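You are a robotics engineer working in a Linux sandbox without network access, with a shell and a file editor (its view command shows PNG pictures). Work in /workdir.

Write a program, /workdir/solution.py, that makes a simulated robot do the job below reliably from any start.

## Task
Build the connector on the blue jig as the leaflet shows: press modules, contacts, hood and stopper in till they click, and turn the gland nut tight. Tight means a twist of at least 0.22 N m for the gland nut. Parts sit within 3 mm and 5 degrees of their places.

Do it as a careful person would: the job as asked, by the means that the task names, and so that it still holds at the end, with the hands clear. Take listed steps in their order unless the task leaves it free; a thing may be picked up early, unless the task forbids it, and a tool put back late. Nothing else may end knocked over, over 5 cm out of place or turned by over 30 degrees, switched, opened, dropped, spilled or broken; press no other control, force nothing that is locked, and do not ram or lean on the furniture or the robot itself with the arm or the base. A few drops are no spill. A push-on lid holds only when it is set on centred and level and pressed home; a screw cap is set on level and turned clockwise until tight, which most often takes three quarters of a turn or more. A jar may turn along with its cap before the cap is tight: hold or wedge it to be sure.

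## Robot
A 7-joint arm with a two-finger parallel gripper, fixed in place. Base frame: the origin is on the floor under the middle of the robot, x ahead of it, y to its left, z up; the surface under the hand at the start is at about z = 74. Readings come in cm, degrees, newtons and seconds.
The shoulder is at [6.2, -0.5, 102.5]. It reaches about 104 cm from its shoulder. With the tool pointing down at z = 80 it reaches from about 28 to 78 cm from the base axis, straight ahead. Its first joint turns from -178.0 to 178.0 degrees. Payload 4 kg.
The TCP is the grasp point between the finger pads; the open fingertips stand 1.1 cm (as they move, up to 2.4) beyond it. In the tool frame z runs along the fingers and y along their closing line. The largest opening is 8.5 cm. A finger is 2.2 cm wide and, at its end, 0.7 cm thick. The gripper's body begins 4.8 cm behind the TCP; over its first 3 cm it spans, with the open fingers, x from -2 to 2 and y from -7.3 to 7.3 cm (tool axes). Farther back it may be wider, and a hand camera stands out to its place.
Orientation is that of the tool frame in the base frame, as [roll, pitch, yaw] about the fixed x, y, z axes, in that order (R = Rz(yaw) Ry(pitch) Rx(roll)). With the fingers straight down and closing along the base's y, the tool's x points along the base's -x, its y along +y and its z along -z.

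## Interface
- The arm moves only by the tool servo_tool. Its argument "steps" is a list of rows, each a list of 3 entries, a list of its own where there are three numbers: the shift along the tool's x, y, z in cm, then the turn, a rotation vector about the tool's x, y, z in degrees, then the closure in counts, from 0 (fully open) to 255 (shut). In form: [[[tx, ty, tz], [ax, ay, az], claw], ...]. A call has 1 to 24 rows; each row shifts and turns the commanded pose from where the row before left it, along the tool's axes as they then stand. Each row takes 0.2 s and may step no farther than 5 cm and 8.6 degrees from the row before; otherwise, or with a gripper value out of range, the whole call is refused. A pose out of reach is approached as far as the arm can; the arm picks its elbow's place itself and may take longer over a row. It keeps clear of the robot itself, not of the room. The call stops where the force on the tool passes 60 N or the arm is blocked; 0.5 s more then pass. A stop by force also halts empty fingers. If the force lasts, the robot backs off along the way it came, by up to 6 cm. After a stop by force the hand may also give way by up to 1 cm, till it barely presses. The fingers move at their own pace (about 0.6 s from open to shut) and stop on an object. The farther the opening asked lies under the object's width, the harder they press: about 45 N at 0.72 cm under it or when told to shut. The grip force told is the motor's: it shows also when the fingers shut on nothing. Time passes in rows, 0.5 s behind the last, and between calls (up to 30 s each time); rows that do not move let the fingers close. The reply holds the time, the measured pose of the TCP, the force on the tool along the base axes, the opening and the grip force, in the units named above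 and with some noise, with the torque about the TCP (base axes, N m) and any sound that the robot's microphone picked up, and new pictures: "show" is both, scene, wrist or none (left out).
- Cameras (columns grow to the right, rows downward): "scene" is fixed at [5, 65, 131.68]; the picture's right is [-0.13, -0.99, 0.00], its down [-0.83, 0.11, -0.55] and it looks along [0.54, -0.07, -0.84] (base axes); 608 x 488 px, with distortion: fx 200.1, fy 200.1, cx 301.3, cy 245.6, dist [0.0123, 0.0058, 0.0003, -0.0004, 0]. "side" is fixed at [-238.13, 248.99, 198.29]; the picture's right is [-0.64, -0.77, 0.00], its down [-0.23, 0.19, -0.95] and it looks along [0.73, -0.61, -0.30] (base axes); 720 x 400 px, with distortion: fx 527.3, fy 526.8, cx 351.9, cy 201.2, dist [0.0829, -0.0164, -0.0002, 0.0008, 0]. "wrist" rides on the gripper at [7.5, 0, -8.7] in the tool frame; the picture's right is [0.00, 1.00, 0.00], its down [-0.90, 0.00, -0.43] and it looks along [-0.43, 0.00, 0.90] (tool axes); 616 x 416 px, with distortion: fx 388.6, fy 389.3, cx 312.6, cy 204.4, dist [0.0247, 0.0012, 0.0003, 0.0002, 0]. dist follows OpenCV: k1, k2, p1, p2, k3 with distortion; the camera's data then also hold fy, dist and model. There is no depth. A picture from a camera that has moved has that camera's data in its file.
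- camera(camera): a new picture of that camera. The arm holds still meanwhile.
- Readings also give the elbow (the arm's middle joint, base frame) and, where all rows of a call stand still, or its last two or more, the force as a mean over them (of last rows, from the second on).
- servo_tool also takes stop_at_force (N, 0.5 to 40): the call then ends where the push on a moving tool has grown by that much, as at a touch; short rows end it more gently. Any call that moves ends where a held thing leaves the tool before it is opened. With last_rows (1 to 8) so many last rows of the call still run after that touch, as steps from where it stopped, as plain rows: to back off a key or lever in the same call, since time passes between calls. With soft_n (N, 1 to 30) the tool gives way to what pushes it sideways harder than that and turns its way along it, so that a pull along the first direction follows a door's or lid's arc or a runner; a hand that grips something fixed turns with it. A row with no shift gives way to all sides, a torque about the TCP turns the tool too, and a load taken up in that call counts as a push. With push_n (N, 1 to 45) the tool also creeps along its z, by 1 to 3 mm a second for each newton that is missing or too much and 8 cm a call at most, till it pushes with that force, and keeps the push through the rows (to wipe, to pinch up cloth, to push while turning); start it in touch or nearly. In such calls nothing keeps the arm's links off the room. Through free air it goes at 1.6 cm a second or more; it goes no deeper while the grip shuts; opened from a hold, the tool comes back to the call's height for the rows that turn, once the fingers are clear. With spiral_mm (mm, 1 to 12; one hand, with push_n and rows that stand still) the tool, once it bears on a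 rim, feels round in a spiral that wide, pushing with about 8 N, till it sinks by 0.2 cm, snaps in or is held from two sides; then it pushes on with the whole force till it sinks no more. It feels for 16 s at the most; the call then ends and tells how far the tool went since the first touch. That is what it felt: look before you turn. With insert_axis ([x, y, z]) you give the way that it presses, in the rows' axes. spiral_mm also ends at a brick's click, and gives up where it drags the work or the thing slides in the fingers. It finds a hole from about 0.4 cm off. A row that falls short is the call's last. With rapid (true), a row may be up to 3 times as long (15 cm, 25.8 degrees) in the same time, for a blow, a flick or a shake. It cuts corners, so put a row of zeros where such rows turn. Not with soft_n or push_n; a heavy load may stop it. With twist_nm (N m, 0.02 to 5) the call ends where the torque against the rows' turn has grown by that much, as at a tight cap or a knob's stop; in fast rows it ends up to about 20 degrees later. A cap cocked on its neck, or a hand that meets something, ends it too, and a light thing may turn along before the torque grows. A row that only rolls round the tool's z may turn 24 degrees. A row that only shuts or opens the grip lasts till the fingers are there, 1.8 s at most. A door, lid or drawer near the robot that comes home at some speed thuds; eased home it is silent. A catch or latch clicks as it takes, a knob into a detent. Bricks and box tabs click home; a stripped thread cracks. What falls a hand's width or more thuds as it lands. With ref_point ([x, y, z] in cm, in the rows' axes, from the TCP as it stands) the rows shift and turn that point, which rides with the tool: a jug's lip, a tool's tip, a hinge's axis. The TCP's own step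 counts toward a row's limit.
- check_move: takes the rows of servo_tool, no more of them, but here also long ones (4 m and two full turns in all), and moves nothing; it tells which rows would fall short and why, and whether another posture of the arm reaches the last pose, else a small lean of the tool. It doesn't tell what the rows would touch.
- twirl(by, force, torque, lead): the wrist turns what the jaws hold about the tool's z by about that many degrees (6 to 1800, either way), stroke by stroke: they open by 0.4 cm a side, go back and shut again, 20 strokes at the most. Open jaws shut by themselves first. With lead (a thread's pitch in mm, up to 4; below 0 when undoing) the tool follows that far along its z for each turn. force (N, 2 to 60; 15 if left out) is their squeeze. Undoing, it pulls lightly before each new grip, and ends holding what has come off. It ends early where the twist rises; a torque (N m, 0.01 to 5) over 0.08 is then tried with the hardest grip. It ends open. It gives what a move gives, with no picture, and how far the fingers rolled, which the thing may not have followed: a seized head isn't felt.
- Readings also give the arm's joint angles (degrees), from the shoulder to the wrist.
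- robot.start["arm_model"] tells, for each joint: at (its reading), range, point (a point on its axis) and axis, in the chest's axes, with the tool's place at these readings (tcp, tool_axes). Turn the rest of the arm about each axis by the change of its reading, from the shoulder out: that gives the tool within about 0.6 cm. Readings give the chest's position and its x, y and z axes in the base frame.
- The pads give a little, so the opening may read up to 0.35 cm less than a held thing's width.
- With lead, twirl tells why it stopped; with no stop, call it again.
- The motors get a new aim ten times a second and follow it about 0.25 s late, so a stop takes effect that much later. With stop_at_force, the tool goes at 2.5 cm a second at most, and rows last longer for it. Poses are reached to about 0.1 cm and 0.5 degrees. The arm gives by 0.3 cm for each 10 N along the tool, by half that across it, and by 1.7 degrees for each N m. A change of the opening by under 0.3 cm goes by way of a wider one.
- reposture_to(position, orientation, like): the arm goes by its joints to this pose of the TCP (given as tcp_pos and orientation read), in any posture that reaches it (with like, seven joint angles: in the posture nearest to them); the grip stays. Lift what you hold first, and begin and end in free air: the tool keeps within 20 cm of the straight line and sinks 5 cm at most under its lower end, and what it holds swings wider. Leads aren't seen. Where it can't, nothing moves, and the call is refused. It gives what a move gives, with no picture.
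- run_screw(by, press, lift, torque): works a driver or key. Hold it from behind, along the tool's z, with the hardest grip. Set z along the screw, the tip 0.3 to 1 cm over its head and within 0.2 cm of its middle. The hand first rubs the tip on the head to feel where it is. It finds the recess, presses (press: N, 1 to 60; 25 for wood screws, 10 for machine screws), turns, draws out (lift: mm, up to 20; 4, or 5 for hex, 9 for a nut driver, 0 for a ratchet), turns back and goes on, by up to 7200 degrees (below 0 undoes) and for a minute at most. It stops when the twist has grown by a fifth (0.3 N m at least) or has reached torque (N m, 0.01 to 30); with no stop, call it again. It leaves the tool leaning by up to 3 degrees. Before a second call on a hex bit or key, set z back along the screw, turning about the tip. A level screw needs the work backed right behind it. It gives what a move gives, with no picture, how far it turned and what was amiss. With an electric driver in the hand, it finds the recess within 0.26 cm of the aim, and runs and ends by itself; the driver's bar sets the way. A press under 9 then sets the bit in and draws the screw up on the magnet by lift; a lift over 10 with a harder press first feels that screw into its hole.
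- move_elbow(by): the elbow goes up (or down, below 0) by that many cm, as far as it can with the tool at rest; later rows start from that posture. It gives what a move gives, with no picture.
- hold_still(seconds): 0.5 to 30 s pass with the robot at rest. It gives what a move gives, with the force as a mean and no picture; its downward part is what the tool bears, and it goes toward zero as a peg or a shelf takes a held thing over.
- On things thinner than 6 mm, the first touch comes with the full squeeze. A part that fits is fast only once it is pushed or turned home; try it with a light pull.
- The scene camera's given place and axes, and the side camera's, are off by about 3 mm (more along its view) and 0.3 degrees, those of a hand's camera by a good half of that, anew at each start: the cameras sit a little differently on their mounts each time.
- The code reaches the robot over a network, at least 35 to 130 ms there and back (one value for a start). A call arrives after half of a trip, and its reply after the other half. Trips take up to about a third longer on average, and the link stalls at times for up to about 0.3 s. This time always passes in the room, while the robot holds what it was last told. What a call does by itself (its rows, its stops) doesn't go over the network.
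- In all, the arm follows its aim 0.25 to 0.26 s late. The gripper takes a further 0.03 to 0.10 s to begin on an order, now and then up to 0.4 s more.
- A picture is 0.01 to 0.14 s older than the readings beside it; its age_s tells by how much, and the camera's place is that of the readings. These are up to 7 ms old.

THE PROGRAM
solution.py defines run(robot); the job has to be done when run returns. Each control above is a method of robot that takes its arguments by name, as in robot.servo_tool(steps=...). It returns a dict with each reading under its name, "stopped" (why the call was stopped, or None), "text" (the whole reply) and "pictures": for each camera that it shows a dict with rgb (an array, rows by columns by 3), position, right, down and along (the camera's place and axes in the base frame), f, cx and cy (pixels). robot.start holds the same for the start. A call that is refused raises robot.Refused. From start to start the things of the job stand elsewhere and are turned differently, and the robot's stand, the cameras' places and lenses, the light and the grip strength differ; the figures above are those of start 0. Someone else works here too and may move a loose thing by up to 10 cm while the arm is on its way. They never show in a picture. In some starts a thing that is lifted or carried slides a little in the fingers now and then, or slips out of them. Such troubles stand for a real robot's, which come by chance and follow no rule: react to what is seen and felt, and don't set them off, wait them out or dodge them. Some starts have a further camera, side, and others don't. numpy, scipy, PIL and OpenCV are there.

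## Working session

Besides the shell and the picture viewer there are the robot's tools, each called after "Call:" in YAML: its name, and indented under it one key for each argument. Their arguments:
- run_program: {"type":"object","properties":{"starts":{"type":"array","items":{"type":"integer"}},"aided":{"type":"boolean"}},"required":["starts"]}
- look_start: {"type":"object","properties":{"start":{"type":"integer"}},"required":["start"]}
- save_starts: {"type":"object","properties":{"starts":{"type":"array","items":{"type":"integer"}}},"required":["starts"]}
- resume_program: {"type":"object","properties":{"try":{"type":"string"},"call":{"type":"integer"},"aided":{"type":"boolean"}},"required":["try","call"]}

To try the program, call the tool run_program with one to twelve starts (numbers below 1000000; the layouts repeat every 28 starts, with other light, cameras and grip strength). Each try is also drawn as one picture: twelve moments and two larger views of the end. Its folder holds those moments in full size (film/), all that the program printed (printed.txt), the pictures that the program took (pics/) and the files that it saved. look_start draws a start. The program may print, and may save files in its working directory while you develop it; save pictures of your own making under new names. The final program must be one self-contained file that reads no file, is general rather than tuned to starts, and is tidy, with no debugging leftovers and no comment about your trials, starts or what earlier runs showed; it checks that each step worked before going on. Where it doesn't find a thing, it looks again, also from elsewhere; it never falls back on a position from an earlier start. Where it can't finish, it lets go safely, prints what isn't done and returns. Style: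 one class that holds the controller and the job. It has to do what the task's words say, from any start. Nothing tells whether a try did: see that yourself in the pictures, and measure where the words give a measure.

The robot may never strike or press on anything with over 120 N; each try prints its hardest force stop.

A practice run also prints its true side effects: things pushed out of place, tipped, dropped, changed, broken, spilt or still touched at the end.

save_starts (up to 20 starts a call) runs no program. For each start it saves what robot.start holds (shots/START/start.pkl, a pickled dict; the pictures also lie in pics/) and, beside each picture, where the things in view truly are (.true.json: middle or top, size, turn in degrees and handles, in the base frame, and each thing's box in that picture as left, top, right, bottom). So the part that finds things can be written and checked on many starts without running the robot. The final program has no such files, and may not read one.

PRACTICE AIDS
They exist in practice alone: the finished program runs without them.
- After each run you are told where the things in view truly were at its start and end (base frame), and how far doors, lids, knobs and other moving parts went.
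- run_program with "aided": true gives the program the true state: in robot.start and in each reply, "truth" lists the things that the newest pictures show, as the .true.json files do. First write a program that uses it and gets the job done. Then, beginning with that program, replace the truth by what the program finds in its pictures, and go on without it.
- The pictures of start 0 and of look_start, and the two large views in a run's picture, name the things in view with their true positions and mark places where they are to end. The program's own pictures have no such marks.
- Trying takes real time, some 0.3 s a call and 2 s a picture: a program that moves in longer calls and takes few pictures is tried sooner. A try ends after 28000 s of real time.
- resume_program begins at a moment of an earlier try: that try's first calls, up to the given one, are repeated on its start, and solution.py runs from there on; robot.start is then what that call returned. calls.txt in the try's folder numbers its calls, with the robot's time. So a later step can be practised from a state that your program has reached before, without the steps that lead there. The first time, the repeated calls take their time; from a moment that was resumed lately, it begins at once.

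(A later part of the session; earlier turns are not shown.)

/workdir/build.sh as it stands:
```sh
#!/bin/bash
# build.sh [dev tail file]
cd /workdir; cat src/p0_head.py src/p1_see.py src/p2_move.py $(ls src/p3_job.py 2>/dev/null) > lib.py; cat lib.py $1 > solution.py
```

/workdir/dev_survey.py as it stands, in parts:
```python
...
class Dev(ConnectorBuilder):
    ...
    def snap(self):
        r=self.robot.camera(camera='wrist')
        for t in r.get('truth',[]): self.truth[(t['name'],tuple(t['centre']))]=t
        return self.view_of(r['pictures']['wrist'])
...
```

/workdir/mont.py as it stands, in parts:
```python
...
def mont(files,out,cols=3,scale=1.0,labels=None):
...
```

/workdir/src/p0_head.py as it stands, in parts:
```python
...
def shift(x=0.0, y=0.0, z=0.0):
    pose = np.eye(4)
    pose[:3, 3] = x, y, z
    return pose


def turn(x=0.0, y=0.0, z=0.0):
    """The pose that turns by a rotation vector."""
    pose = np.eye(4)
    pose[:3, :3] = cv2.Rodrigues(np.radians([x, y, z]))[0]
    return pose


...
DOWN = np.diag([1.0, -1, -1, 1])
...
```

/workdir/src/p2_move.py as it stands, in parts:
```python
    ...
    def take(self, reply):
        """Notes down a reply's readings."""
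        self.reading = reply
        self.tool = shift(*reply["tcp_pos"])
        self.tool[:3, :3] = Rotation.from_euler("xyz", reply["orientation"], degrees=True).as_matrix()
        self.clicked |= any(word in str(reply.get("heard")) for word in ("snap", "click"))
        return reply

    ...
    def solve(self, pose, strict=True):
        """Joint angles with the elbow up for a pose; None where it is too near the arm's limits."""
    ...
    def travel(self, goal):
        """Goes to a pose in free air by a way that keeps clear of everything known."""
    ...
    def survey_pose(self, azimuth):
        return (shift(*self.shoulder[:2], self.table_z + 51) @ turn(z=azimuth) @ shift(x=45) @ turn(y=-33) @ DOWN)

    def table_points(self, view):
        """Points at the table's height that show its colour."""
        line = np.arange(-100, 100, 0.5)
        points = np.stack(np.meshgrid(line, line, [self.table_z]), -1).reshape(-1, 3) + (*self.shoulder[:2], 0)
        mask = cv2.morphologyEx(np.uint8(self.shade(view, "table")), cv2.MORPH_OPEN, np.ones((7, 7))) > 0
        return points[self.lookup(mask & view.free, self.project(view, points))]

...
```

```bash
cd /workdir; cat src/p1_see.py
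```

```text
    # ---------------------------------------------------------------- pictures

    def snap(self):
        """A picture from the wrist, with what is needed to measure in it."""
        picture = self.robot.camera(camera="wrist")["pictures"]["wrist"]
        return self.view_of(picture)

    def view_of(self, picture):
        view = SimpleNamespace(picture=picture, tool=self.tool, opening=self.reading["grip_width"], shades={},
                               image=cv2.GaussianBlur(picture["rgb"].astype(np.float32), (0, 0), 0.6))
        view.past_fingers = self.free_mask(view, [(view.tool, self.fingers(view.opening, 0.12))])
        view.free = view.past_fingers
        if self.held:
            view.free = view.free & self.free_mask(view, [(view.tool @ self.held.grip, self.held.kind.solids)])
        on_table = self.shade(view, "table", 1.0)
        grey = view.image[..., 0]
        view.level = np.median(grey[on_table]) if on_table.mean() > 0.03 else np.percentile(grey[view.free], 75)
        view.shades = {}
        return view

    @staticmethod
    def fingers(opening, pad=0.0):
        """The fingers and their links as prisms in the tool frame."""
        tip, half = fingertip(opening), opening / 2
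        parts = ((1.1, 0, 0.75, 0, 3.8), (0.9, 0.5, 1.35, 0.6, 3.8), (1.4, 0.2, 2.1, 3.2, 4.6),
                 (1.95, 0.1, 3.2, 4.0, 7.5))
        return [box(a + pad, (outer - inner) / 2 + pad, tip - high - pad, tip - low + pad,
                    y=sign * (half + (outer + inner) / 2))
                for sign in (-1, 1) for a, inner, outer, low, high in parts]

    def eye(self, view):
        return view.tool @ self.mount

    def project(self, view, points, eye=None):
        picture = view.picture
        local = carry(inverse(self.eye(view) if eye is None else eye), points)
        depth = np.maximum(local[..., 2], 0.5)
        x, y = np.clip(local[..., 0] / depth, -3, 3), np.clip(local[..., 1] / depth, -3, 3)
        k1, k2, p1, p2 = picture.get("dist", np.zeros(4))[:4]
        r2 = x * x + y * y
        scale = 1 + (k1 + k2 * np.minimum(r2, 1.5)) * np.minimum(r2, 1.5)
        u = x * scale + 2 * p1 * x * y + p2 * (r2 + 2 * x * x)
        v = y * scale + p1 * (r2 + 2 * y * y) + 2 * p2 * x * y
        return np.stack([picture["f"] * u + picture["cx"], picture.get("fy", picture["f"]) * v + picture["cy"]], -1)

    def free_mask(self, view, bodies):
        """The pixels that these bodies, given as (pose, prisms), leave free."""
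        mask = np.ones(view.picture["rgb"].shape[:2], np.uint8)
        for pose, prisms in bodies:
            for prism in prisms:
                rim = border(prism, 0.3)[0] if prism.a == prism.r else corners(prism) * (1, 1, 0)
                pixels = self.project(view, carry(pose, np.r_[rim + (0, 0, prism.z0), rim + (0, 0, prism.z1)]))
                cv2.fillConvexPoly(mask, cv2.convexHull(np.round(pixels).astype(np.int32)), 0)
        return cv2.erode(mask, np.ones((5, 5)), borderValue=0) > 0

    def shade(self, view, colour, level=None):
        """The pixels of a colour."""
        if colour not in view.shades:
            smooth = cv2.GaussianBlur(view.image, (0, 0), 0.6)
            hue, saturation, value = cv2.split(cv2.cvtColor((smooth * self.balance).astype(np.float32),
                                                            cv2.COLOR_RGB2HSV))
            channels = (np.where(hue > 320, hue - 360, hue), saturation, value / (level or view.level))
            ranges = SHADES[colour][:2] if level else SHADES[colour]
            inside = [(channel >= low) & (channel <= high) for channel, (low, high) in zip(channels, ranges)]
            view.shades[colour] = np.all(inside, axis=0) & view.past_fingers
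        return view.shades[colour]

    @staticmethod
    def lookup(image, pixels):
        """The nearest pixels' values; zero outside the picture's margin for masks."""
        columns = np.clip(np.rint(pixels[..., 0]).astype(int), 0, image.shape[1] - 1)
        rows = np.clip(np.rint(pixels[..., 1]).astype(int), 0, image.shape[0] - 1)
        return image[rows, columns]

    # ---------------------------------------------------------------- fitting

    def bodies(self, without=()):
        return [(thing.pose, thing.kind.solids) for name, thing in self.things.items() if name not in without]

    @staticmethod
    def gap(bodies, points, reach=6.0):
        """The distance of each point from the nearest body, up to reach."""
        least = np.full(points.shape[:-1], reach)
        flat = points.reshape(-1, 3)
        for pose, prisms in bodies:
            local = carry(inverse(pose), flat)
            low, high = local.min(0) - reach, local.max(0) + reach
            for p in prisms:
                if (p.x + p.a > low[0] and p.x - p.a < high[0] and p.y + p.b > low[1] and p.y - p.b < high[1]
                        and p.z1 > low[2] and p.z0 < high[2]):
                    least = np.minimum(least, distance(p, local).reshape(least.shape))
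        return least

    def in_sight(self, view, points, bodies, mask):
        rays = unit(self.eye(view)[:3, 3] - points)
        steps = np.r_[0.12, np.arange(0.3, 4, 0.3), np.arange(4, 10, 0.6), 11, 13, 16, 20]
        steps = steps[steps < np.linalg.norm(self.eye(view)[:3, 3] - points, axis=1).min()]
        hidden = self.gap(bodies, points[:, None] + steps[:, None] * rays[:, None], 0.1).min(1) < -0.04
        return ~hidden & self.lookup(mask, self.project(view, points))

    def contour(self, view, kind, pose):
        """What of a thing's outlines faces the camera: points, tangents, outward normals, dark side."""
        eye = carry(inverse(pose), self.eye(view)[:3, 3])
        up = np.array([0, 0, 1.0])
        rows = []
        for prism, side, dark, bevel in kind.outlines:
            points, normals = border(prism, 0.5)
            normals = normals * side
            near = np.sum((eye - points) * normals, 1) > 0
            low, high = (prism.z0 + bevel / 3, prism.z1 - bevel)
            points = points - bevel * normals + np.where(near, low, high)[:, None] * up
            tangents = np.cross(up, normals)
            outward = unit(np.cross(tangents, eye - points))
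            outward *= np.sign(np.sum(outward * normals, 1) + np.where(near, -1, 1) * outward[:, 2]
                               * (prism.z1 > prism.z0))[:, None]
            points = points + bevel * np.where(near[:, None], normals - up / 3, outward)
            rows.append(np.c_[points, tangents, outward, np.full(len(points), dark * side)])
            toward = (eye - (prism.x, prism.y, 0)) * (1, 1, 0)
            if side > 0 and prism.z1 - prism.z0 > 1 and near.any():
                for sign in (-1, 1):
                    edge = np.zeros(3)
                    for _ in range(3):
                        normal = sign * unit(np.cross(up, toward - edge))
                        edge = np.sign(normal) * (prism.a - prism.r, prism.b - prism.r, 0) + prism.r * normal
                    for z in np.arange(prism.z0 + 0.3, prism.z1 - 0.2 - bevel, 0.4):
                        rows.append(np.r_[edge + (prism.x, prism.y, z), up, normal, dark][None])
        rows = np.concatenate(rows)
        return carry(pose, rows[:, :3]), rows[:, 3:6] @ pose[:3, :3].T, rows[:, 6:9] @ pose[:3, :3].T, rows[:, 9]

    def edges(self, view, parts, others, span, mask):
        """Seeks the edges of parts, given as (kind, pose), within span pixels of where they are expected."""
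        points, tangents, outward, dark = map(np.concatenate, zip(*(self.contour(view, *part) for part in parts)))
        bodies = others + [(pose, kind.solids) for kind, pose in parts]
        seen = (self.in_sight(view, points + 0.06 * outward, bodies, mask)
                & self.in_sight(view, points - 0.1 * outward, others, mask))
        share = seen.mean()
        if not seen.any():
            return None
        points, tangents, outward, dark = points[seen], tangents[seen], outward[seen], dark[seen]
        pixels = self.project(view, points)
        along = unit(self.project(view, points + 0.01 * tangents) - pixels)
        across = along[:, ::-1] * (1, -1)
        across *= np.sign(np.sum(across * (self.project(view, points + 0.01 * outward) - pixels), 1))[:, None]
        offsets = np.arange(-span - 1, span + 1.01, 0.25)
        profile = 0
        for slide in (-1, 0, 1):
            at = ((pixels + slide * along)[:, None] + offsets[:, None] * across[:, None]).astype(np.float32)
            profile = profile + cv2.remap(view.image, at[..., 0], at[..., 1], cv2.INTER_LINEAR,
                                          borderMode=cv2.BORDER_REPLICATE) / 3
        change = (profile[:, 6:] - profile[:, :-6]) * 180 / view.level
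        offsets = offsets[3:-3]
        strength = np.where(dark[:, None] == 0, np.linalg.norm(change, axis=2), dark[:, None] * change.sum(2) / 1.73)
        left, middle, right = strength[:, :-2], strength[:, 1:-1], strength[:, 2:]
        peaks = np.where((middle >= left) & (middle >= right) & (middle > 5), middle, 0)
        best = np.argmax(np.sqrt(peaks) * np.exp(-0.5 * (offsets[1:-1] / span) ** 2), 1)
        pick = np.arange(len(best)), best
        bend = np.minimum(left[pick] - 2 * middle[pick] + right[pick], -1e-6)
        offset = offsets[1:-1][best] + 0.25 * np.clip((left[pick] - right[pick]) / (2 * bend), -1, 1)
        return SimpleNamespace(view=view, points=points, across=across, found=pixels + offset[:, None] * across,
                               weight=np.minimum(peaks[pick] / 20, 1), offset=offset, share=share)

    def fit(self, views, parts, spread, others, spans=(8, 5, 3, 2), in_hand=False, mount_spread=None, frame=None):
        """Moves parts, given as (kind, pose), as one body onto the edges in the views.

        spread: how far the body may be off in each of the six directions of frame (by default the first
        part's pose). With mount_spread, the camera's place on the hand is corrected too.
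        Returns the motion, the share of the visible outline that matches, and the share that is visible.
        """
        frame = parts[0][1] if frame is None else frame
        spread = np.r_[spread, np.zeros(6) if mount_spread is None else mount_spread]
        free = np.nonzero(spread)[0]
        state, mount = np.zeros(12), self.mount

        def motion(values):
            return frame @ nudge(values[:6]) @ inverse(frame)

        def misses(values, back):
            return np.concatenate([np.sum(e.across * (self.project(
                e.view, carry(motion(values) @ back, e.points), e.view.tool @ mount @ nudge(values[6:])) - e.found), 1)
                for e in found])

        for span in (*spans, None):
            moved = [(kind, motion(state) @ pose) for kind, pose in parts]
            found = [self.edges(view, moved, others, span or 2.5, view.past_fingers if in_hand else view.free)
                     for view in views]
            found = [e for e in found if e]
            if not found:
                return SimpleNamespace(motion=np.eye(4), match=0.0, share=0.0, change=state[:6])
            weight = np.concatenate([e.weight for e in found])
            back = inverse(motion(state))
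            for _ in range(4 if span and len(free) else 0):
                miss = misses(state, back)
                slopes = np.stack([misses(state + 0.01 * np.eye(12)[i], back) - miss for i in free], 1) * 100
                trust = weight / (1 + (miss / max(0.5, span / 4)) ** 2)
                prior = 1 / spread[free] ** 2
                state[free] -= np.linalg.solve(slopes.T @ (trust[:, None] * slopes) + np.diag(prior),
                                               slopes.T @ (trust * miss) + prior * state[free])
            self.mount = mount @ nudge(state[6:])
        close = np.concatenate([np.abs(e.offset) < max(1.0, 0.05 * self.scale(e.view, frame)) for e in found])
        return SimpleNamespace(motion=motion(state), match=np.mean(close * np.minimum(2 * weight, 1)),
                               share=max(e.share for e in found), change=state[:6])

    def scale(self, view, pose):
        """Pixels per cm at a pose."""
        return view.picture["f"] / apart(self.eye(view), pose)

    def colour_share(self, views, kind, pose, others):
        """The share of a thing's visible spots that have its colour."""
        spots = carry(pose, kind.spots)
        hits = [self.lookup(self.shade(view, kind.colour), self.project(view, spots))
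                [self.in_sight(view, spots, others, view.free)] for view in views]
        hits = np.concatenate(hits)
        return hits.mean() if len(hits) else 0.0

    # ---------------------------------------------------------------- finding

    def guesses(self, views, kind, base, yaws, places, count):
        """The best few poses shift(place) @ turn(yaw) @ base for a kind, by colour and top outlines."""
        rims = [border(o.prism, 1.5) + (o.prism.z1,) for o in kind.outlines
                if o.prism.z1 >= kind.spots[0, 2] - 1.5]
        rim = np.concatenate([points + (0, 0, z) for points, _, z in rims])
        out = np.concatenate([normals for _, normals, _ in rims]) * max(kind.step * 0.8, 0.1)
        cover = [body for body in self.bodies() if body[1] is not kind.solids and body[1][0].z0 < 0]
        masks = [view.free & self.free_mask(view, cover) for view in views]
        turned = np.array([turn(z=yaw) @ base for yaw in yaws])

        def at(points, index):
            local = np.array([carry(pose, points) for pose in turned], np.float32)
            return local[index % len(yaws)] + places[index // len(yaws)][:, None]

        def mean(test, points, index):
            hits = tries = 0
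            for view, mask in zip(views, masks):
                pixels = [self.project(view, at(p, index)) for p in points]
                valid = self.lookup(mask, pixels[0])
                hits, tries = hits + np.sum(valid * test(view, *pixels), 1), tries + valid.sum(1)
            return hits / np.maximum(tries + 0.15 * len(points[0]), 0.8 * len(points[0]))

        def coloured(view, pixels):
            return self.lookup(self.shade(view, kind.colour), pixels)

        def edged(view, inner, outer):
            step = np.linalg.norm(self.lookup(view.image, inner) - self.lookup(view.image, outer), axis=-1)
            return np.minimum(step / (0.25 * view.level), 1)

        index = np.arange(len(places) * len(yaws))
        colour = np.concatenate([mean(coloured, [kind.spots], part)
                                 for part in np.array_split(index, len(index) // 20000 + 1)])
        index = np.argsort(-colour, kind="stable")[:30000]
        index = index[colour[index] > max(0.25, 0.6 * colour.max())]
        if not len(index):
            return []
        score = colour[index] * np.concatenate([mean(edged, [rim - out, rim + out], part)
                                                for part in np.array_split(index, len(index) // 5000 + 1)])
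        best = []
        while len(best) < count and score.max() > 0.08:
            top = index[score.argmax()]
            place, yaw = places[top // len(yaws)], yaws[top % len(yaws)]
            best.append((score.max(), shift(*place) @ turned[top % len(yaws)]))
            alike = np.linalg.norm(places[index // len(yaws)] - place, axis=1) < 5 * kind.step
            score[alike & (np.abs(wrap(yaws[index % len(yaws)] - yaw, kind.period or 360)) < 20)] = 0
        return best

    def places(self, views, kind, level, around, radius):
        """Grid points on the table, at a height, near which a kind's colour shows in some view."""
        line = np.arange(-radius, radius, kind.step)
        points = np.stack(np.meshgrid(line, line, [0]), -1).reshape(-1, 3) + (*around[:2], self.table_z + level)
        local = carry(inverse(self.table), points)
        points = points[np.all(np.abs(local[:, :2]) < self.table_size / 2 + 1, axis=1)].astype(np.float32)
        reach = np.linalg.norm(kind.spots[:, :2], axis=1).min() + 0.3
        shows = np.zeros(len(points), bool)
        for view in views:
            far = cv2.distanceTransform(np.uint8(~self.shade(view, kind.colour)), cv2.DIST_L2, 3)
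            tops = points + (0, 0, kind.spots[0, 2])
            pixels = self.project(view, tops)
            limit = reach * view.picture["f"] / np.linalg.norm(tops - self.eye(view)[:3, 3], axis=1)
            inside = np.all((pixels > 0) & (pixels < far.shape[::-1]), axis=1)
            shows |= inside & (self.lookup(far, pixels) < limit)
        return points[shows]

    def find(self, views, name, around=None, radius=60.0):
        """Seeks a thing in views, all over the table or round a point, and notes it down if it is there."""
        kind = KINDS[name.split()[0]]
        around = self.table[:3, 3] if around is None else around
        size = np.linalg.norm(kind.spots[:, :2], axis=1).max()
        yaws = np.arange(0, kind.period, np.degrees(1.5 * kind.step / size)) if kind.period else np.zeros(1)
        base = np.eye(4)
        if name == "leaflet":
            yaws, base = heading(self.table[:3, 0]) - 90 + np.arange(-30, 31, 2.0), turn(x=SHEET_SLOPE)
        others = self.bodies([name])
        guesses = []
        for level in kind.levels:
            places = self.places(views, kind, level, around, radius)
            rivals = [thing for other, thing in self.things.items() if other != name and other != "leaflet"
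                      and thing.kind.colour in ALIKE.get(kind.colour, (kind.colour,))]
            for thing in rivals if len(places) else ():
                local = carry(inverse(thing.pose), places)
                places = places[distance(thing.kind.solids[0]._replace(z0=-99, z1=99), local) > 0.3]
            if len(places):
                guesses += self.guesses(views, kind, base, yaws, places, 3)
        best, best_score = None, 0.0
        for _, pose in sorted(guesses, key=lambda guess: -guess[0])[:5]:
            near = [view for view in views if self.in_sight(view, carry(pose, kind.spots), [], view.free).mean() > 0.3]
            pose, match = self.refine(near, name, pose, others)
            score = match * self.colour_share(near, kind, pose, others) if near else 0
            if score > best_score:
                best, best_score = pose, score
        if best_score < 0.4:
            return False
        self.things[name] = SimpleNamespace(kind=kind, pose=best, score=best_score)
        return True

    def refine(self, views, name, pose, others):
        """Fits a thing that stands level; housing and hood may also lean on something."""
        kind = KINDS[name.split()[0]]
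        level = shift(*pose[:3, 3]) @ turn(z=heading(pose[:3, 0]))
        spread = (1, 1, 0.3 if name == "leaflet" else 0, 0, 0, 10 if kind.period else 0)
        result = self.fit(views, [(kind, pose)], spread, others, frame=level)
        if name in ("housing", "hood") and len(views) > 1:
            leaning = self.fit(views, [(kind, pose)], (1, 1, 1, 8, 8, 10), others, (10, 8, 6, 4, 3, 2))
            if leaning.match > result.match + 0.04:
                result = leaning
        return result.motion @ pose, result.match
```

```bash
cd /workdir; cat src/p2_move.py; cat dev_survey.py; cat mont.py; ls; ls runs
```

```text
    # ---------------------------------------------------------------- the arm

    def take(self, reply):
        """Notes down a reply's readings."""
        self.reading = reply
        self.tool = shift(*reply["tcp_pos"])
        self.tool[:3, :3] = Rotation.from_euler("xyz", reply["orientation"], degrees=True).as_matrix()
        self.clicked |= any(word in str(reply.get("heard")) for word in ("snap", "click"))
        return reply

    def forward(self, joints):
        """The tool's pose at these joint angles, with a point on each joint's axis and the axes."""
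        pose, points, axes = self.chest, [], []
        for angle, at, point, axis in zip(joints, self.arm["at"], self.arm["point"], self.arm["axis"]):
            point, axis = np.array(point), np.array(axis)
            points.append(carry(pose, point))
            axes.append(pose[:3, :3] @ axis)
            link = turn(*axis * (angle - at))
            link[:3, 3] = point - link[:3, :3] @ point
            pose = pose @ link
        tool = shift(*self.arm["tcp"])
        tool[:3, :3] = np.array(self.arm["tool_axes"]).T
        return pose @ tool, np.array(points), np.array(axes)

    def azimuth(self, point):
        return heading(point - self.shoulder)

    def solve(self, pose, strict=True):
        """Joint angles with the elbow up for a pose; None where it is too near the arm's limits."""
        _, points, _ = self.forward(self.arm["at"])
        wrist = carry(pose, np.array([0, 0, -np.linalg.norm(points[5] - carry(self.chest, np.array(self.arm["tcp"])))]))
        stretch = np.linalg.norm(points[3] - points[1]) + np.linalg.norm(points[5] - points[3])
        span = np.linalg.norm(wrist - points[1])
        if strict and (span > stretch - 1.0 or np.linalg.norm((wrist - self.shoulder)[:2]) < 17):
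            return None
        swing = self.azimuth(wrist)
        joints = np.array([swing, 25, 0, 85, 0, 60, wrap(heading(pose[:3, 1]) + 90 - swing)])
        moving = [0, 1, 3, 4, 5, 6]
        for _ in range(40):
            tool, points, axes = self.forward(joints)
            error = np.r_[pose[:3, 3] - tool[:3, 3], 30 * cv2.Rodrigues((pose @ inverse(tool))[:3, :3])[0].ravel()]
            if np.linalg.norm(error) < 0.05:
                break
            slopes = np.r_[np.cross(axes, tool[:3, 3] - points).T, 30 * axes.T][:, moving]
            step = np.degrees(np.linalg.solve(slopes.T @ slopes + np.eye(6), slopes.T @ error))
            joints[moving] += step * min(1, 25 / np.abs(step).max())
        joints[6] = wrap(joints[6])
        low, high = np.array(self.arm["range"]).T
        fits = np.all((joints > low + 6) & (joints < high - 6)) and abs(joints[6]) < 155 and joints[5] > 15
        return joints if not strict or (fits and np.linalg.norm(error) < 0.2) else None

    def send(self, poses, **options):
        """Runs the tool through poses, one row each. Returns why it stopped, if it did."""
        rows, last = [], self.tool
        for pose in poses:
            step = inverse(last) @ pose
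            rows.append([step[:3, 3].round(4).tolist(), turn_of(step).round(4).tolist(), self.claw])
            last = pose
        for first in range(0, len(rows), 24):
            if self.take(self.robot.servo_tool(steps=rows[first:first + 24], **options))["stopped"]:
                break
        return self.reading["stopped"]

    def line(self, goal, pace=2.0, **options):
        """A straight move of pace cm a row."""
        start = self.tool
        spin = turn_of(inverse(start) @ goal)
        count = int(max(apart(start, goal) / pace, np.linalg.norm(spin) / 7)) + 1
        way = goal[:3, 3] - start[:3, 3]
        return self.send([shift(*way * t) @ start @ turn(*spin * t) for t in np.arange(1, count + 1) / count], **options)

    def settle(self, goal, point=(0, 0, 2), tolerance=0.04):
        """Small moves till a point of the tool is where it would be at the goal."""
        point = np.array(point, float)
        for attempt in range(6):
            askew = np.linalg.norm(turn_of(inverse(self.tool) @ goal)) > (0.3 if attempt < 2 else 0.8)
            miss = carry(goal, point) - carry(self.tool, point)
            if not askew and np.linalg.norm(miss * (1, 1, 0.4)) < tolerance:
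                break
            self.line(goal if askew else shift(*miss * (1 if attempt < 3 else 0.6)) @ self.tool)

    def open_to(self, opening, move=True):
        self.claw = int(round(np.interp(opening, (0, 1.0, 1.8, 3.55, 5.21, 6.85, 8.5), (255, 225, 200, 150, 100, 50, 0))))
        if move:
            self.send([self.tool])

    # ---------------------------------------------------------------- keeping clear

    def hand_points(self, opening):
        """Balls (x, y, z, radius) in the tool frame that stand for fingers, gripper, cameras and wrist."""
        tip, half = fingertip(opening), opening / 2
        balls = []
        for sign in (-1, 1):
            for back, across, out, radius in ((0.25, 0.85, 0.25, 0.25), (0.25, 0.85, 0.5, 0.25),
                                              *((h, 0.75, 0.35, 0.35) for h in (0.9, 1.6, 2.3, 3.0)),
                                              *((h, 0.5, 0.85, 0.45) for h in (1.1, 1.8, 2.5, 3.2)),
                                              (3.9, 0.8, 1.4, 0.6), (4.5, 1.35, 0.7, 0.6), (5.1, 0.8, 2.55, 0.65),
                                              (5.6, 1.35, 0.6, 0.6), (6.3, 0.8, 2.5, 0.65), (7.5, 0.8, 2.4, 0.8)):
                balls += [(x, sign * (half + out), tip - back, radius) for x in (-across, 0, across)]
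        balls += [(x, y, -6.3, 1.3) for x in (-0.8, 0.8) for y in (-2.5, 0, 2.5)]
        balls += [(0, y, -8.5, 2.0) for y in (-4.6, 4.6)]
        balls += [(0, 0, z, 4.3) for z in (-10.5, -13, -16, -20, -24, -28)] + [(0, 0, -31, 5.5)]
        balls += [(8.0, y, -9.9, 2.8) for y in (-1.2, 1.2)] + [(5, 0, -12, 2.2)]
        balls += [(5.6, y, -16.5, 2.6) for y in (-3, 0, 3)]
        return np.array(balls)

    def clearance(self, poses, opening, without=(), load=None):
        """The least gap to anything known, for the hand at these poses, with the part it carries."""
        balls = self.hand_points(opening)
        if load is not None:
            skin = [border(prism, 1.0)[0] + (0, 0, z) for prism in load.kind.solids[:2] for z in (prism.z0, prism.z1)]
            skin = carry(load.grip, np.concatenate(skin))
            balls = np.r_[balls, np.c_[skin, np.zeros(len(skin))]]
        points = np.array([carry(pose, balls[:, :3]) for pose in poses])
        return np.min(self.gap(self.room + self.bodies(without), points, 10.0) - balls[:, 3])

    def joint_path(self, start, goal):
        """Poses along the joints' straight way between two poses, easing in and out."""
        first, last = self.solve(start, strict=False), self.solve(goal, strict=False)
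        dense = [self.forward(first + (last - first) * t)[0] for t in np.linspace(0, 1, 13)]
        rows = max(max(apart(a, b) / 4.2, np.linalg.norm(turn_of(inverse(a) @ b)) / 7.5)
                   for a, b in zip(dense, dense[1:])) * 12
        pace = np.ones(int(rows) + 3)
        pace[[0, -1]] = 0.4
        return [self.forward(first + (last - first) * t)[0] for t in (np.cumsum(pace) / pace.sum())[:-1]] + [goal]

    def raised(self, pose, height, radius):
        """The pose lifted to a height over the table and drawn in to a radius, or more if its reach asks."""
        outward = unit((pose[:3, 3] - self.shoulder) * (1, 1, 0))
        now = (pose[:3, 3] - self.shoulder) @ outward
        for new in np.r_[np.arange(min(now, radius), 30, -2.0), np.arange(30, 60, 2.0)]:
            lifted = shift(*outward * (new - now))[...] @ shift(z=max(0, self.table_z + height - pose[2, 3])) @ pose
            if self.solve(lifted) is not None:
                return lifted
        return pose

    def travel(self, goal):
        """Goes to a pose in free air by a way that keeps clear of everything known."""
        opening = self.reading["grip_width"] if self.held else 8.5 - self.claw / 30
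        ends = self.clearance([self.tool, goal], opening, load=self.held)
        best = None
        for height, radius in ((None, None), (14, 99), (21, 99), (21, 55), (28, 45), (38, 42)):
            stops = [self.tool, goal]
            if height:
                stops[1:1] = [self.raised(stop, height, radius) for stop in stops]
            legs = [self.joint_path(a, b) for a, b in zip(stops, stops[1:]) if np.abs(a - b).max() > 1e-3]
            if not legs:
                return
            poses = [pose for leg in legs for pose in leg]
            middle = [pose for pose in poses if min(apart(pose, stops[0]), apart(pose, goal)) > 7]
            spare = self.clearance(poses, opening, load=self.held) - min(ends - 0.2, 1.5)
            if middle:
                spare = min(spare, self.clearance(middle, opening, load=self.held) - 3.0)
            if best is None or spare > best[0]:
                best = spare, legs
            if spare >= 0:
                break
        if best[0] < -1.5:
            raise Trouble("no clear way")
        for leg in best[1]:
            if self.send(leg):
                raise Trouble("stopped on the way: " + self.reading["stopped"])
        if apart(self.tool, goal) > 0.6:
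            self.line(goal)
        ideal = self.forward(self.solve(self.tool, strict=False))[1][3]
        if np.linalg.norm(ideal - self.reading["elbow"]) > 12:
            self.take(self.robot.move_elbow(by=float(ideal[2] - self.reading["elbow"][2] + 0.5)))

    # ---------------------------------------------------------------- taking stock

    def survey_pose(self, azimuth):
        return (shift(*self.shoulder[:2], self.table_z + 51) @ turn(z=azimuth) @ shift(x=45) @ turn(y=-33) @ DOWN)

    def table_points(self, view):
        """Points at the table's height that show its colour."""
        line = np.arange(-100, 100, 0.5)
        points = np.stack(np.meshgrid(line, line, [self.table_z]), -1).reshape(-1, 3) + (*self.shoulder[:2], 0)
        mask = cv2.morphologyEx(np.uint8(self.shade(view, "table")), cv2.MORPH_OPEN, np.ones((7, 7))) > 0
        return points[self.lookup(mask & view.free, self.project(view, points))]

    def survey(self):
        """Sweeps the camera along the table from high up; notes the table and the walls behind and beside it."""
        start = self.azimuth(self.tool[:3, 3])
        self.line(shift(z=max(0, self.table_z + 38 - self.tool[2, 3])) @ self.tool, 3)
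        pose = self.survey_pose(start)
        angles = Rotation.from_matrix(pose[:3, :3]).as_euler("xyz", degrees=True)
        self.take(self.robot.reposture_to(position=pose[:3, 3].tolist(), orientation=angles.tolist(),
                                          like=self.solve(pose, strict=False).tolist()))
        views = [self.snap()]
        points = self.table_points(views[0])
        if len(points) < 200:
            raise Trouble("no table under the hand")
        for way in (1, -1):
            azimuth = start
            while abs(azimuth - start) < 130:
                beyond = way * wrap(heading((points - self.shoulder).T) - azimuth)
                if np.sum(beyond > 21) < 20:
                    break
                azimuth += way * 27
                self.travel(self.survey_pose(azimuth))
                views.append(self.snap())
                points = np.r_[points, self.table_points(views[-1])]
        self.note_table(views, points)
        return views

    def note_table(self, views, points):
        tint = np.median(np.concatenate([view.image[self.shade(view, "table")] for view in views]), axis=0)
        self.balance = TABLE_TINT * tint[0] / tint
        for view in views:
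            view.shades = {}
        middle, size, angle = cv2.minAreaRect(points[:, :2].astype(np.float32))
        angle += 90 * (size[0] > size[1])
        away = self.azimuth(np.r_[middle, 0])
        self.table = shift(*middle, self.table_z) @ turn(z=away + wrap(angle - away, 180))
        self.table_size = np.sort(size)
        depth, half = self.table_size / 2
        self.room = [(self.table, [box(depth, half, -5, 0), box(10, 150, -70, 31, depth + 10.5),
                                   box(10, 150, -70, 200, depth + 21), box(150, 10, -70, 200, y=-half - 18.5)])]



import pickle
class Dev(ConnectorBuilder):
    log=[]; truth={}
    def view_of(self,picture):
        self.log.append(dict(pic=picture,tool=self.tool,reading={k:v for k,v in self.reading.items() if k!='pictures'},tag=''))
        return super().view_of(picture)
    def snap(self):
        r=self.robot.camera(camera='wrist')
        for t in r.get('truth',[]): self.truth[(t['name'],tuple(t['centre']))]=t
        return self.view_of(r['pictures']['wrist'])
def run(robot):
    d=Dev(robot)
    try:
        v=d.survey(); print(len(v),d.table[:2,3].round(1),round(heading(d.table[:3,0]),1),d.table_size.round(1),d.reading['joint angles'])
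    finally: pickle.dump(dict(log=d.log,truth=list(d.truth.values()),start={k:v for k,v in robot.start.items() if k!='pictures'}),open('log.pkl','wb'))
import sys,cv2,numpy as np
def mont(files,out,cols=3,scale=1.0,labels=None):
    ims=[cv2.imread(f) if isinstance(f,str) else f for f in files]
    h=max(i.shape[0] for i in ims); w=max(i.shape[1] for i in ims)
    rows=(len(ims)+cols-1)//cols
    M=np.zeros((rows*h,cols*w,3),np.uint8)
    for k,i in enumerate(ims):
        i=i.copy()
        if labels: cv2.putText(i,str(labels[k]),(5,20),0,0.7,(0,0,255),2)
        M[k//cols*h:k//cols*h+i.shape[0],k%cols*w:k%cols*w+i.shape[1]]=i
    if scale!=1: M=cv2.resize(M,None,fx=scale,fy=scale,interpolation=cv2.INTER_AREA if scale<1 else cv2.INTER_CUBIC)
    cv2.imwrite(out,M)
if __name__=='__main__':
    mont(sys.argv[4:],sys.argv[1],int(sys.argv[2]),float(sys.argv[3]),[f.split('/')[-1][:12] for f in sys.argv[4:]])
base.py
build.sh
dev_survey.py
e1.py
kin.py
last.py
lib.py
mont.py
pics
runs
shots
solution.py
src
start0
t1.py
t2.py
t3.py
t4.py
tmp
vis0.py
x0.py
002_start1
004_start2
005_start2
006_start2
007_start22
007_start6
008_start24
009_start2
010_start2
011_start2
012_start2
013_start2
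014_start2
```

Call:
run_program:
  starts: [0,3,6,9]
  aided: true

```text
start 0: the program ran to its end; ended at 26 s after 13 calls; force stops 0; side effects: none; picture: runs/015_start0/film.png
truly, at the start (base frame, cm): connector jig middle [26.9, 32.9, 75.4], turned 102.0 degrees; connector housing middle [67.9, 18.7, 78.1], turned -35.0 degrees; housing gasket middle [62.9, 11.7, 76.5], turned -35.0 degrees; rubber grommet middle [6.6, 64.7, 78.0], turned -43.0 degrees; orange module middle [17.7, 61.3, 79.0], turned -43.0 degrees; power contact middle [-0.6, 57.1, 76.7], turned -43.0 degrees; power contact middle [3.0, 60.9, 76.7], turned -43.0 degrees; white module middle [10.2, 68.5, 79.0], turned -43.0 degrees; power contact middle [3.2, 53.6, 76.7], turned -43.0 degrees; power contact middle [6.8, 57.4, 76.7], turned -43.0 degrees; blue module middle [21.5, 57.8, 79.0], turned -43.0 degrees; power contact middle [7.0, 50.0, 76.7], turned -43.0 degrees; power contact middle [10.6, 53.8, 76.7], turned -43.0 degrees; green module middle [13.9, 64.9, 79.0], turned -43.0 degrees; power contact middle [10.8, 46.4, 76.7], turned -43.0 degrees; power contact middle [14.4, 50.2, 76.7], turned -43.0 degrees
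truly, at the end (base frame, cm): connector jig middle [26.9, 32.9, 75.4], turned 102.0 degrees; connector housing middle [67.9, 18.7, 78.1], turned -35.0 degrees; housing gasket middle [62.9, 11.7, 76.5], turned -35.0 degrees; rubber grommet middle [6.6, 64.7, 78.0], turned -43.0 degrees; orange module middle [17.7, 61.3, 79.0], turned -43.0 degrees; power contact middle [-0.6, 57.1, 76.7], turned -43.0 degrees; power contact middle [3.0, 60.9, 76.7], turned -43.0 degrees; white module middle [10.2, 68.5, 79.0], turned -43.0 degrees; power contact middle [3.2, 53.6, 76.7], turned -43.0 degrees; power contact middle [6.8, 57.4, 76.7], turned -43.0 degrees; blue module middle [21.5, 57.8, 79.0], turned -43.0 degrees; power contact middle [7.0, 50.0, 76.7], turned -43.0 degrees; power contact middle [10.6, 53.8, 76.7], turned -43.0 degrees; green module middle [13.9, 64.9, 79.0], turned -43.0 degrees; power contact middle [10.8, 46.4, 76.7], turned -43.0 degrees; power contact middle [14.4, 50.2, 76.7], turned -43.0 degrees
5 [38.5 38.7] 45.3 [ 45.4 100.3] [82.2, -13.0, 60.5, 82.7, 20.4, 71.7, -16.1]

start 3: the program ran to its end; ended at 19 s after 9 calls; force stops 0; side effects: none; picture: runs/015_start3/film.png
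truly, at the start (base frame, cm): connector jig middle [44.8, 32.5, 75.4], turned -97.0 degrees; connector housing middle [60.9, 18.6, 76.5], turned 22.0 degrees; housing gasket middle [68.3, 5.3, 76.5], turned -47.0 degrees; rubber grommet middle [23.1, 68.7, 78.0], turned -45.0 degrees; orange module middle [34.2, 65.0, 79.0], turned -45.0 degrees; power contact middle [15.8, 61.3, 76.7], turned -45.0 degrees; power contact middle [19.5, 65.0, 76.7], turned -45.0 degrees; white module middle [26.8, 72.4, 79.0], turned -45.0 degrees; power contact middle [19.5, 57.6, 76.7], turned -45.0 degrees; power contact middle [23.2, 61.3, 76.7], turned -45.0 degrees; blue module middle [37.9, 61.4, 79.0], turned -45.0 degrees; power contact middle [23.2, 54.0, 76.7], turned -45.0 degrees; power contact middle [26.9, 57.7, 76.7], turned -45.0 degrees; green module middle [30.5, 68.7, 79.0], turned -45.0 degrees; power contact middle [26.9, 50.3, 76.7], turned -45.0 degrees; power contact middle [30.6, 54.0, 76.7], turned -45.0 degrees
truly, at the end (base frame, cm): connector jig middle [44.8, 32.5, 75.4], turned -97.0 degrees; connector housing middle [60.9, 18.6, 76.5], turned 22.0 degrees; housing gasket middle [68.3, 5.3, 76.5], turned -47.0 degrees; rubber grommet middle [23.1, 68.7, 78.0], turned -45.0 degrees; orange module middle [34.2, 65.0, 79.0], turned -45.0 degrees; power contact middle [15.8, 61.3, 76.7], turned -45.0 degrees; power contact middle [19.5, 65.0, 76.7], turned -45.0 degrees; white module middle [26.8, 72.4, 79.0], turned -45.0 degrees; power contact middle [19.5, 57.6, 76.7], turned -45.0 degrees; power contact middle [23.2, 61.3, 76.7], turned -45.0 degrees; blue module middle [37.9, 61.4, 79.0], turned -45.0 degrees; power contact middle [23.2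, 54.0, 76.7], turned -45.0 degrees; power contact middle [26.9, 57.7, 76.7], turned -45.0 degrees; green module middle [30.5, 68.7, 79.0], turned -45.0 degrees; power contact middle [26.9, 50.3, 76.7], turned -45.0 degrees; power contact middle [30.6, 54.0, 76.7], turned -45.0 degrees
4 [53.  39.8] 45.0 [ 46.3 100.8] [79.2, -15.9, 60.2, 83.8, 25.3, 72.6, -20.3]

start 6: the program ran to its end; ended at 31 s after 13 calls; force stops 0; side effects: none; picture: runs/015_start6/film.png
truly, at the start (base frame, cm): connector jig middle [37.3, 32.6, 75.4], turned -140.0 degrees; connector housing middle [49.9, 15.7, 75.9], turned 73.0 degrees; housing gasket middle [69.3, 3.7, 76.5], turned -38.0 degrees; orange module middle [27.6, 56.8, 79.0], turned -47.0 degrees; white module middle [20.5, 64.4, 79.0], turned -47.0 degrees; blue module middle [31.1, 53.0, 79.0], turned -47.0 degrees; green module middle [24.0, 60.6, 79.0], turned -47.0 degrees; connector hood middle [90.2, 14.9, 78.6], turned -97.0 degrees; gland nut middle [22.0, 55.1, 78.0], turned -47.0 degrees; connector shell rest middle [74.6, 10.5, 75.1], turned -38.0 degrees
truly, at the end (base frame, cm): connector jig middle [37.3, 32.6, 75.4], turned -140.0 degrees; connector housing middle [49.9, 15.7, 75.9], turned 73.0 degrees; housing gasket middle [69.3, 3.7, 76.5], turned -38.0 degrees; orange module middle [27.6, 56.8, 79.0], turned -47.0 degrees; white module middle [20.5, 64.4, 79.0], turned -47.0 degrees; blue module middle [31.1, 53.0, 79.0], turned -47.0 degrees; green module middle [24.0, 60.6, 79.0], turned -47.0 degrees; connector hood middle [90.2, 14.9, 78.6], turned -97.0 degrees; gland nut middle [22.0, 55.1, 78.0], turned -47.0 degrees
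5 [49.3 35.3] 45.0 [ 45.3 100.4] [-3.7, -3.7, 11.6, 82.0, 1.0, 68.9, -0.8]

start 9: the program ran to its end; ended at 27 s after 13 calls; force stops 0; side effects: none; picture: runs/015_start9/film.png
truly, at the start (base frame, cm): connector jig middle [38.8, 22.8, 75.4], turned -52.0 degrees; connector housing middle [67.9, 12.0, 78.1], turned -38.0 degrees; housing gasket middle [62.6, 5.2, 76.5], turned -38.0 degrees; orange module middle [27.6, 66.5, 79.0], turned -48.0 degrees; white module middle [20.7, 74.3, 79.0], turned -48.0 degrees; blue module middle [31.0, 62.6, 79.0], turned -48.0 degrees; green module middle [24.1, 70.4, 79.0], turned -48.0 degrees; connector hood middle [73.1, 18.8, 80.2], turned -38.0 degrees; gland nut middle [22.0, 65.0, 78.0], turned -48.0 degrees; connector leaflet middle [52.2, 45.9, 87.3], turned -44.0 degrees
truly, at the end (base frame, cm): connector jig middle [38.8, 22.8, 75.4], turned -52.0 degrees; connector housing middle [67.9, 12.0, 78.1], turned -38.0 degrees; housing gasket middle [62.6, 5.2, 76.5], turned -38.0 degrees; orange module middle [27.6, 66.5, 79.0], turned -48.0 degrees; white module middle [20.7, 74.3, 79.0], turned -48.0 degrees; blue module middle [31.0, 62.6, 79.0], turned -48.0 degrees; green module middle [24.1, 70.4, 79.0], turned -48.0 degrees; connector hood middle [73.1, 18.8, 80.2], turned -38.0 degrees; gland nut middle [22.0, 65.0, 78.0], turned -48.0 degrees
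5 [45.9 39.1] 45.0 [ 45.3 100.1] [28.7, -5.3, 32.0, 82.4, 4.1, 69.0, -2.9]
```

```bash
cd /workdir; cat runs/015_start0/calls.txt | cut -c1-200; cat > last.py <<'E'
import sys,glob,pickle,cv2,os
from mont import mont
def load(d): return pickle.load(open(d+'/log.pkl','rb'))
if __name__=='__main__':
    d=sys.argv[1]; d=d if '/' in d else sorted(glob.glob('runs/'+d+'*'))[-1]
    L=load(d)['log']; f=sys.argv[2:]
    sel=[(i,l) for i,l in enumerate(L) if not f or any((x.isdigit() and int(x)==i) or (not x.isdigit() and x in l['tag']) for x in f)]
    n=len(sel); cols=1 if n==1 else 2 if n<=4 else 3
    mont([l['pic']['rgb'][...,::-1].copy() for i,l in sel],'tmp/a.png',cols,2 if n==1 else 1 if n<=9 else .7,[f"{i} {l['tag']}" for i,l in sel]); print(d,n)
E
python last.py 015_start6
```

```text
1 1.0 s servo_tool
2 8.9 s reposture_to
3 9.0 s camera
4 11.3 s servo_tool
5 11.3 s camera
6 17.1 s servo_tool
7 17.1 s camera
8 18.9 s servo_tool
9 19.6 s servo_tool
10 19.7 s camera
11 24.2 s servo_tool
12 25.8 s move_elbow
13 25.9 s camera
runs/015_start6 5
```

View /workdir/tmp/a.png

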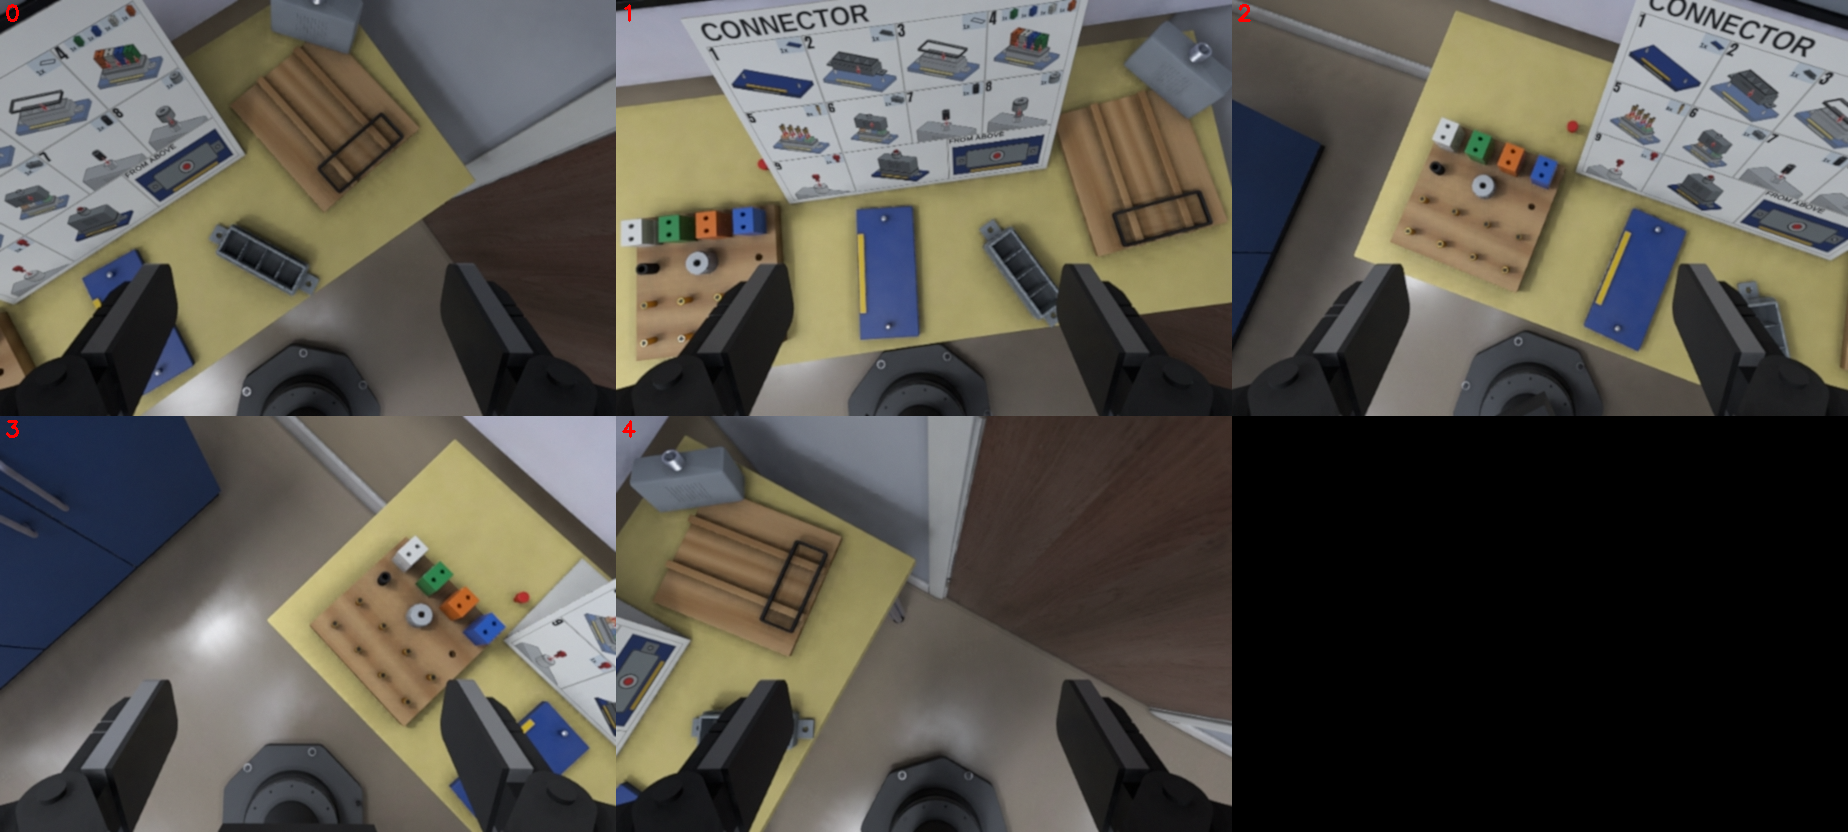

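```bash
cd /workdir; python - <<'E'
s=open('src/p2_move.py').read()
old=s[s.index("    def survey_pose"):s.index("    def table_points")]
new='''    def overlook(self, azimuth):
        """A picture from high up, to which the arm goes by its joints."""
        pose = shift(*self.shoulder[:2], self.table_z + 51) @ turn(z=azimuth) @ shift(x=45) @ turn(y=-33) @ DOWN
        angles = Rotation.from_matrix(pose[:3, :3]).as_euler("xyz", degrees=True)
        self.take(self.robot.reposture_to(position=pose[:3, 3].tolist(), orientation=angles.tolist(),
                                          like=self.solve(pose, strict=False).tolist()))
        return self.snap()

'''
s=s.replace(old,new)
old=s[s.index("        pose = self.survey_pose(start)"):s.index("        points = self.table_points(views[0])")]
s=s.replace(old,"        views = [self.overlook(start)]\n")
s=s.replace("""                self.travel(self.survey_pose(azimuth))
                views.append(self.snap())
""","""                views.append(self.overlook(azimuth))
""")
open('src/p2_move.py','w').write(s)
E
./build.sh dev_survey.py
```

```text
(no output)
```

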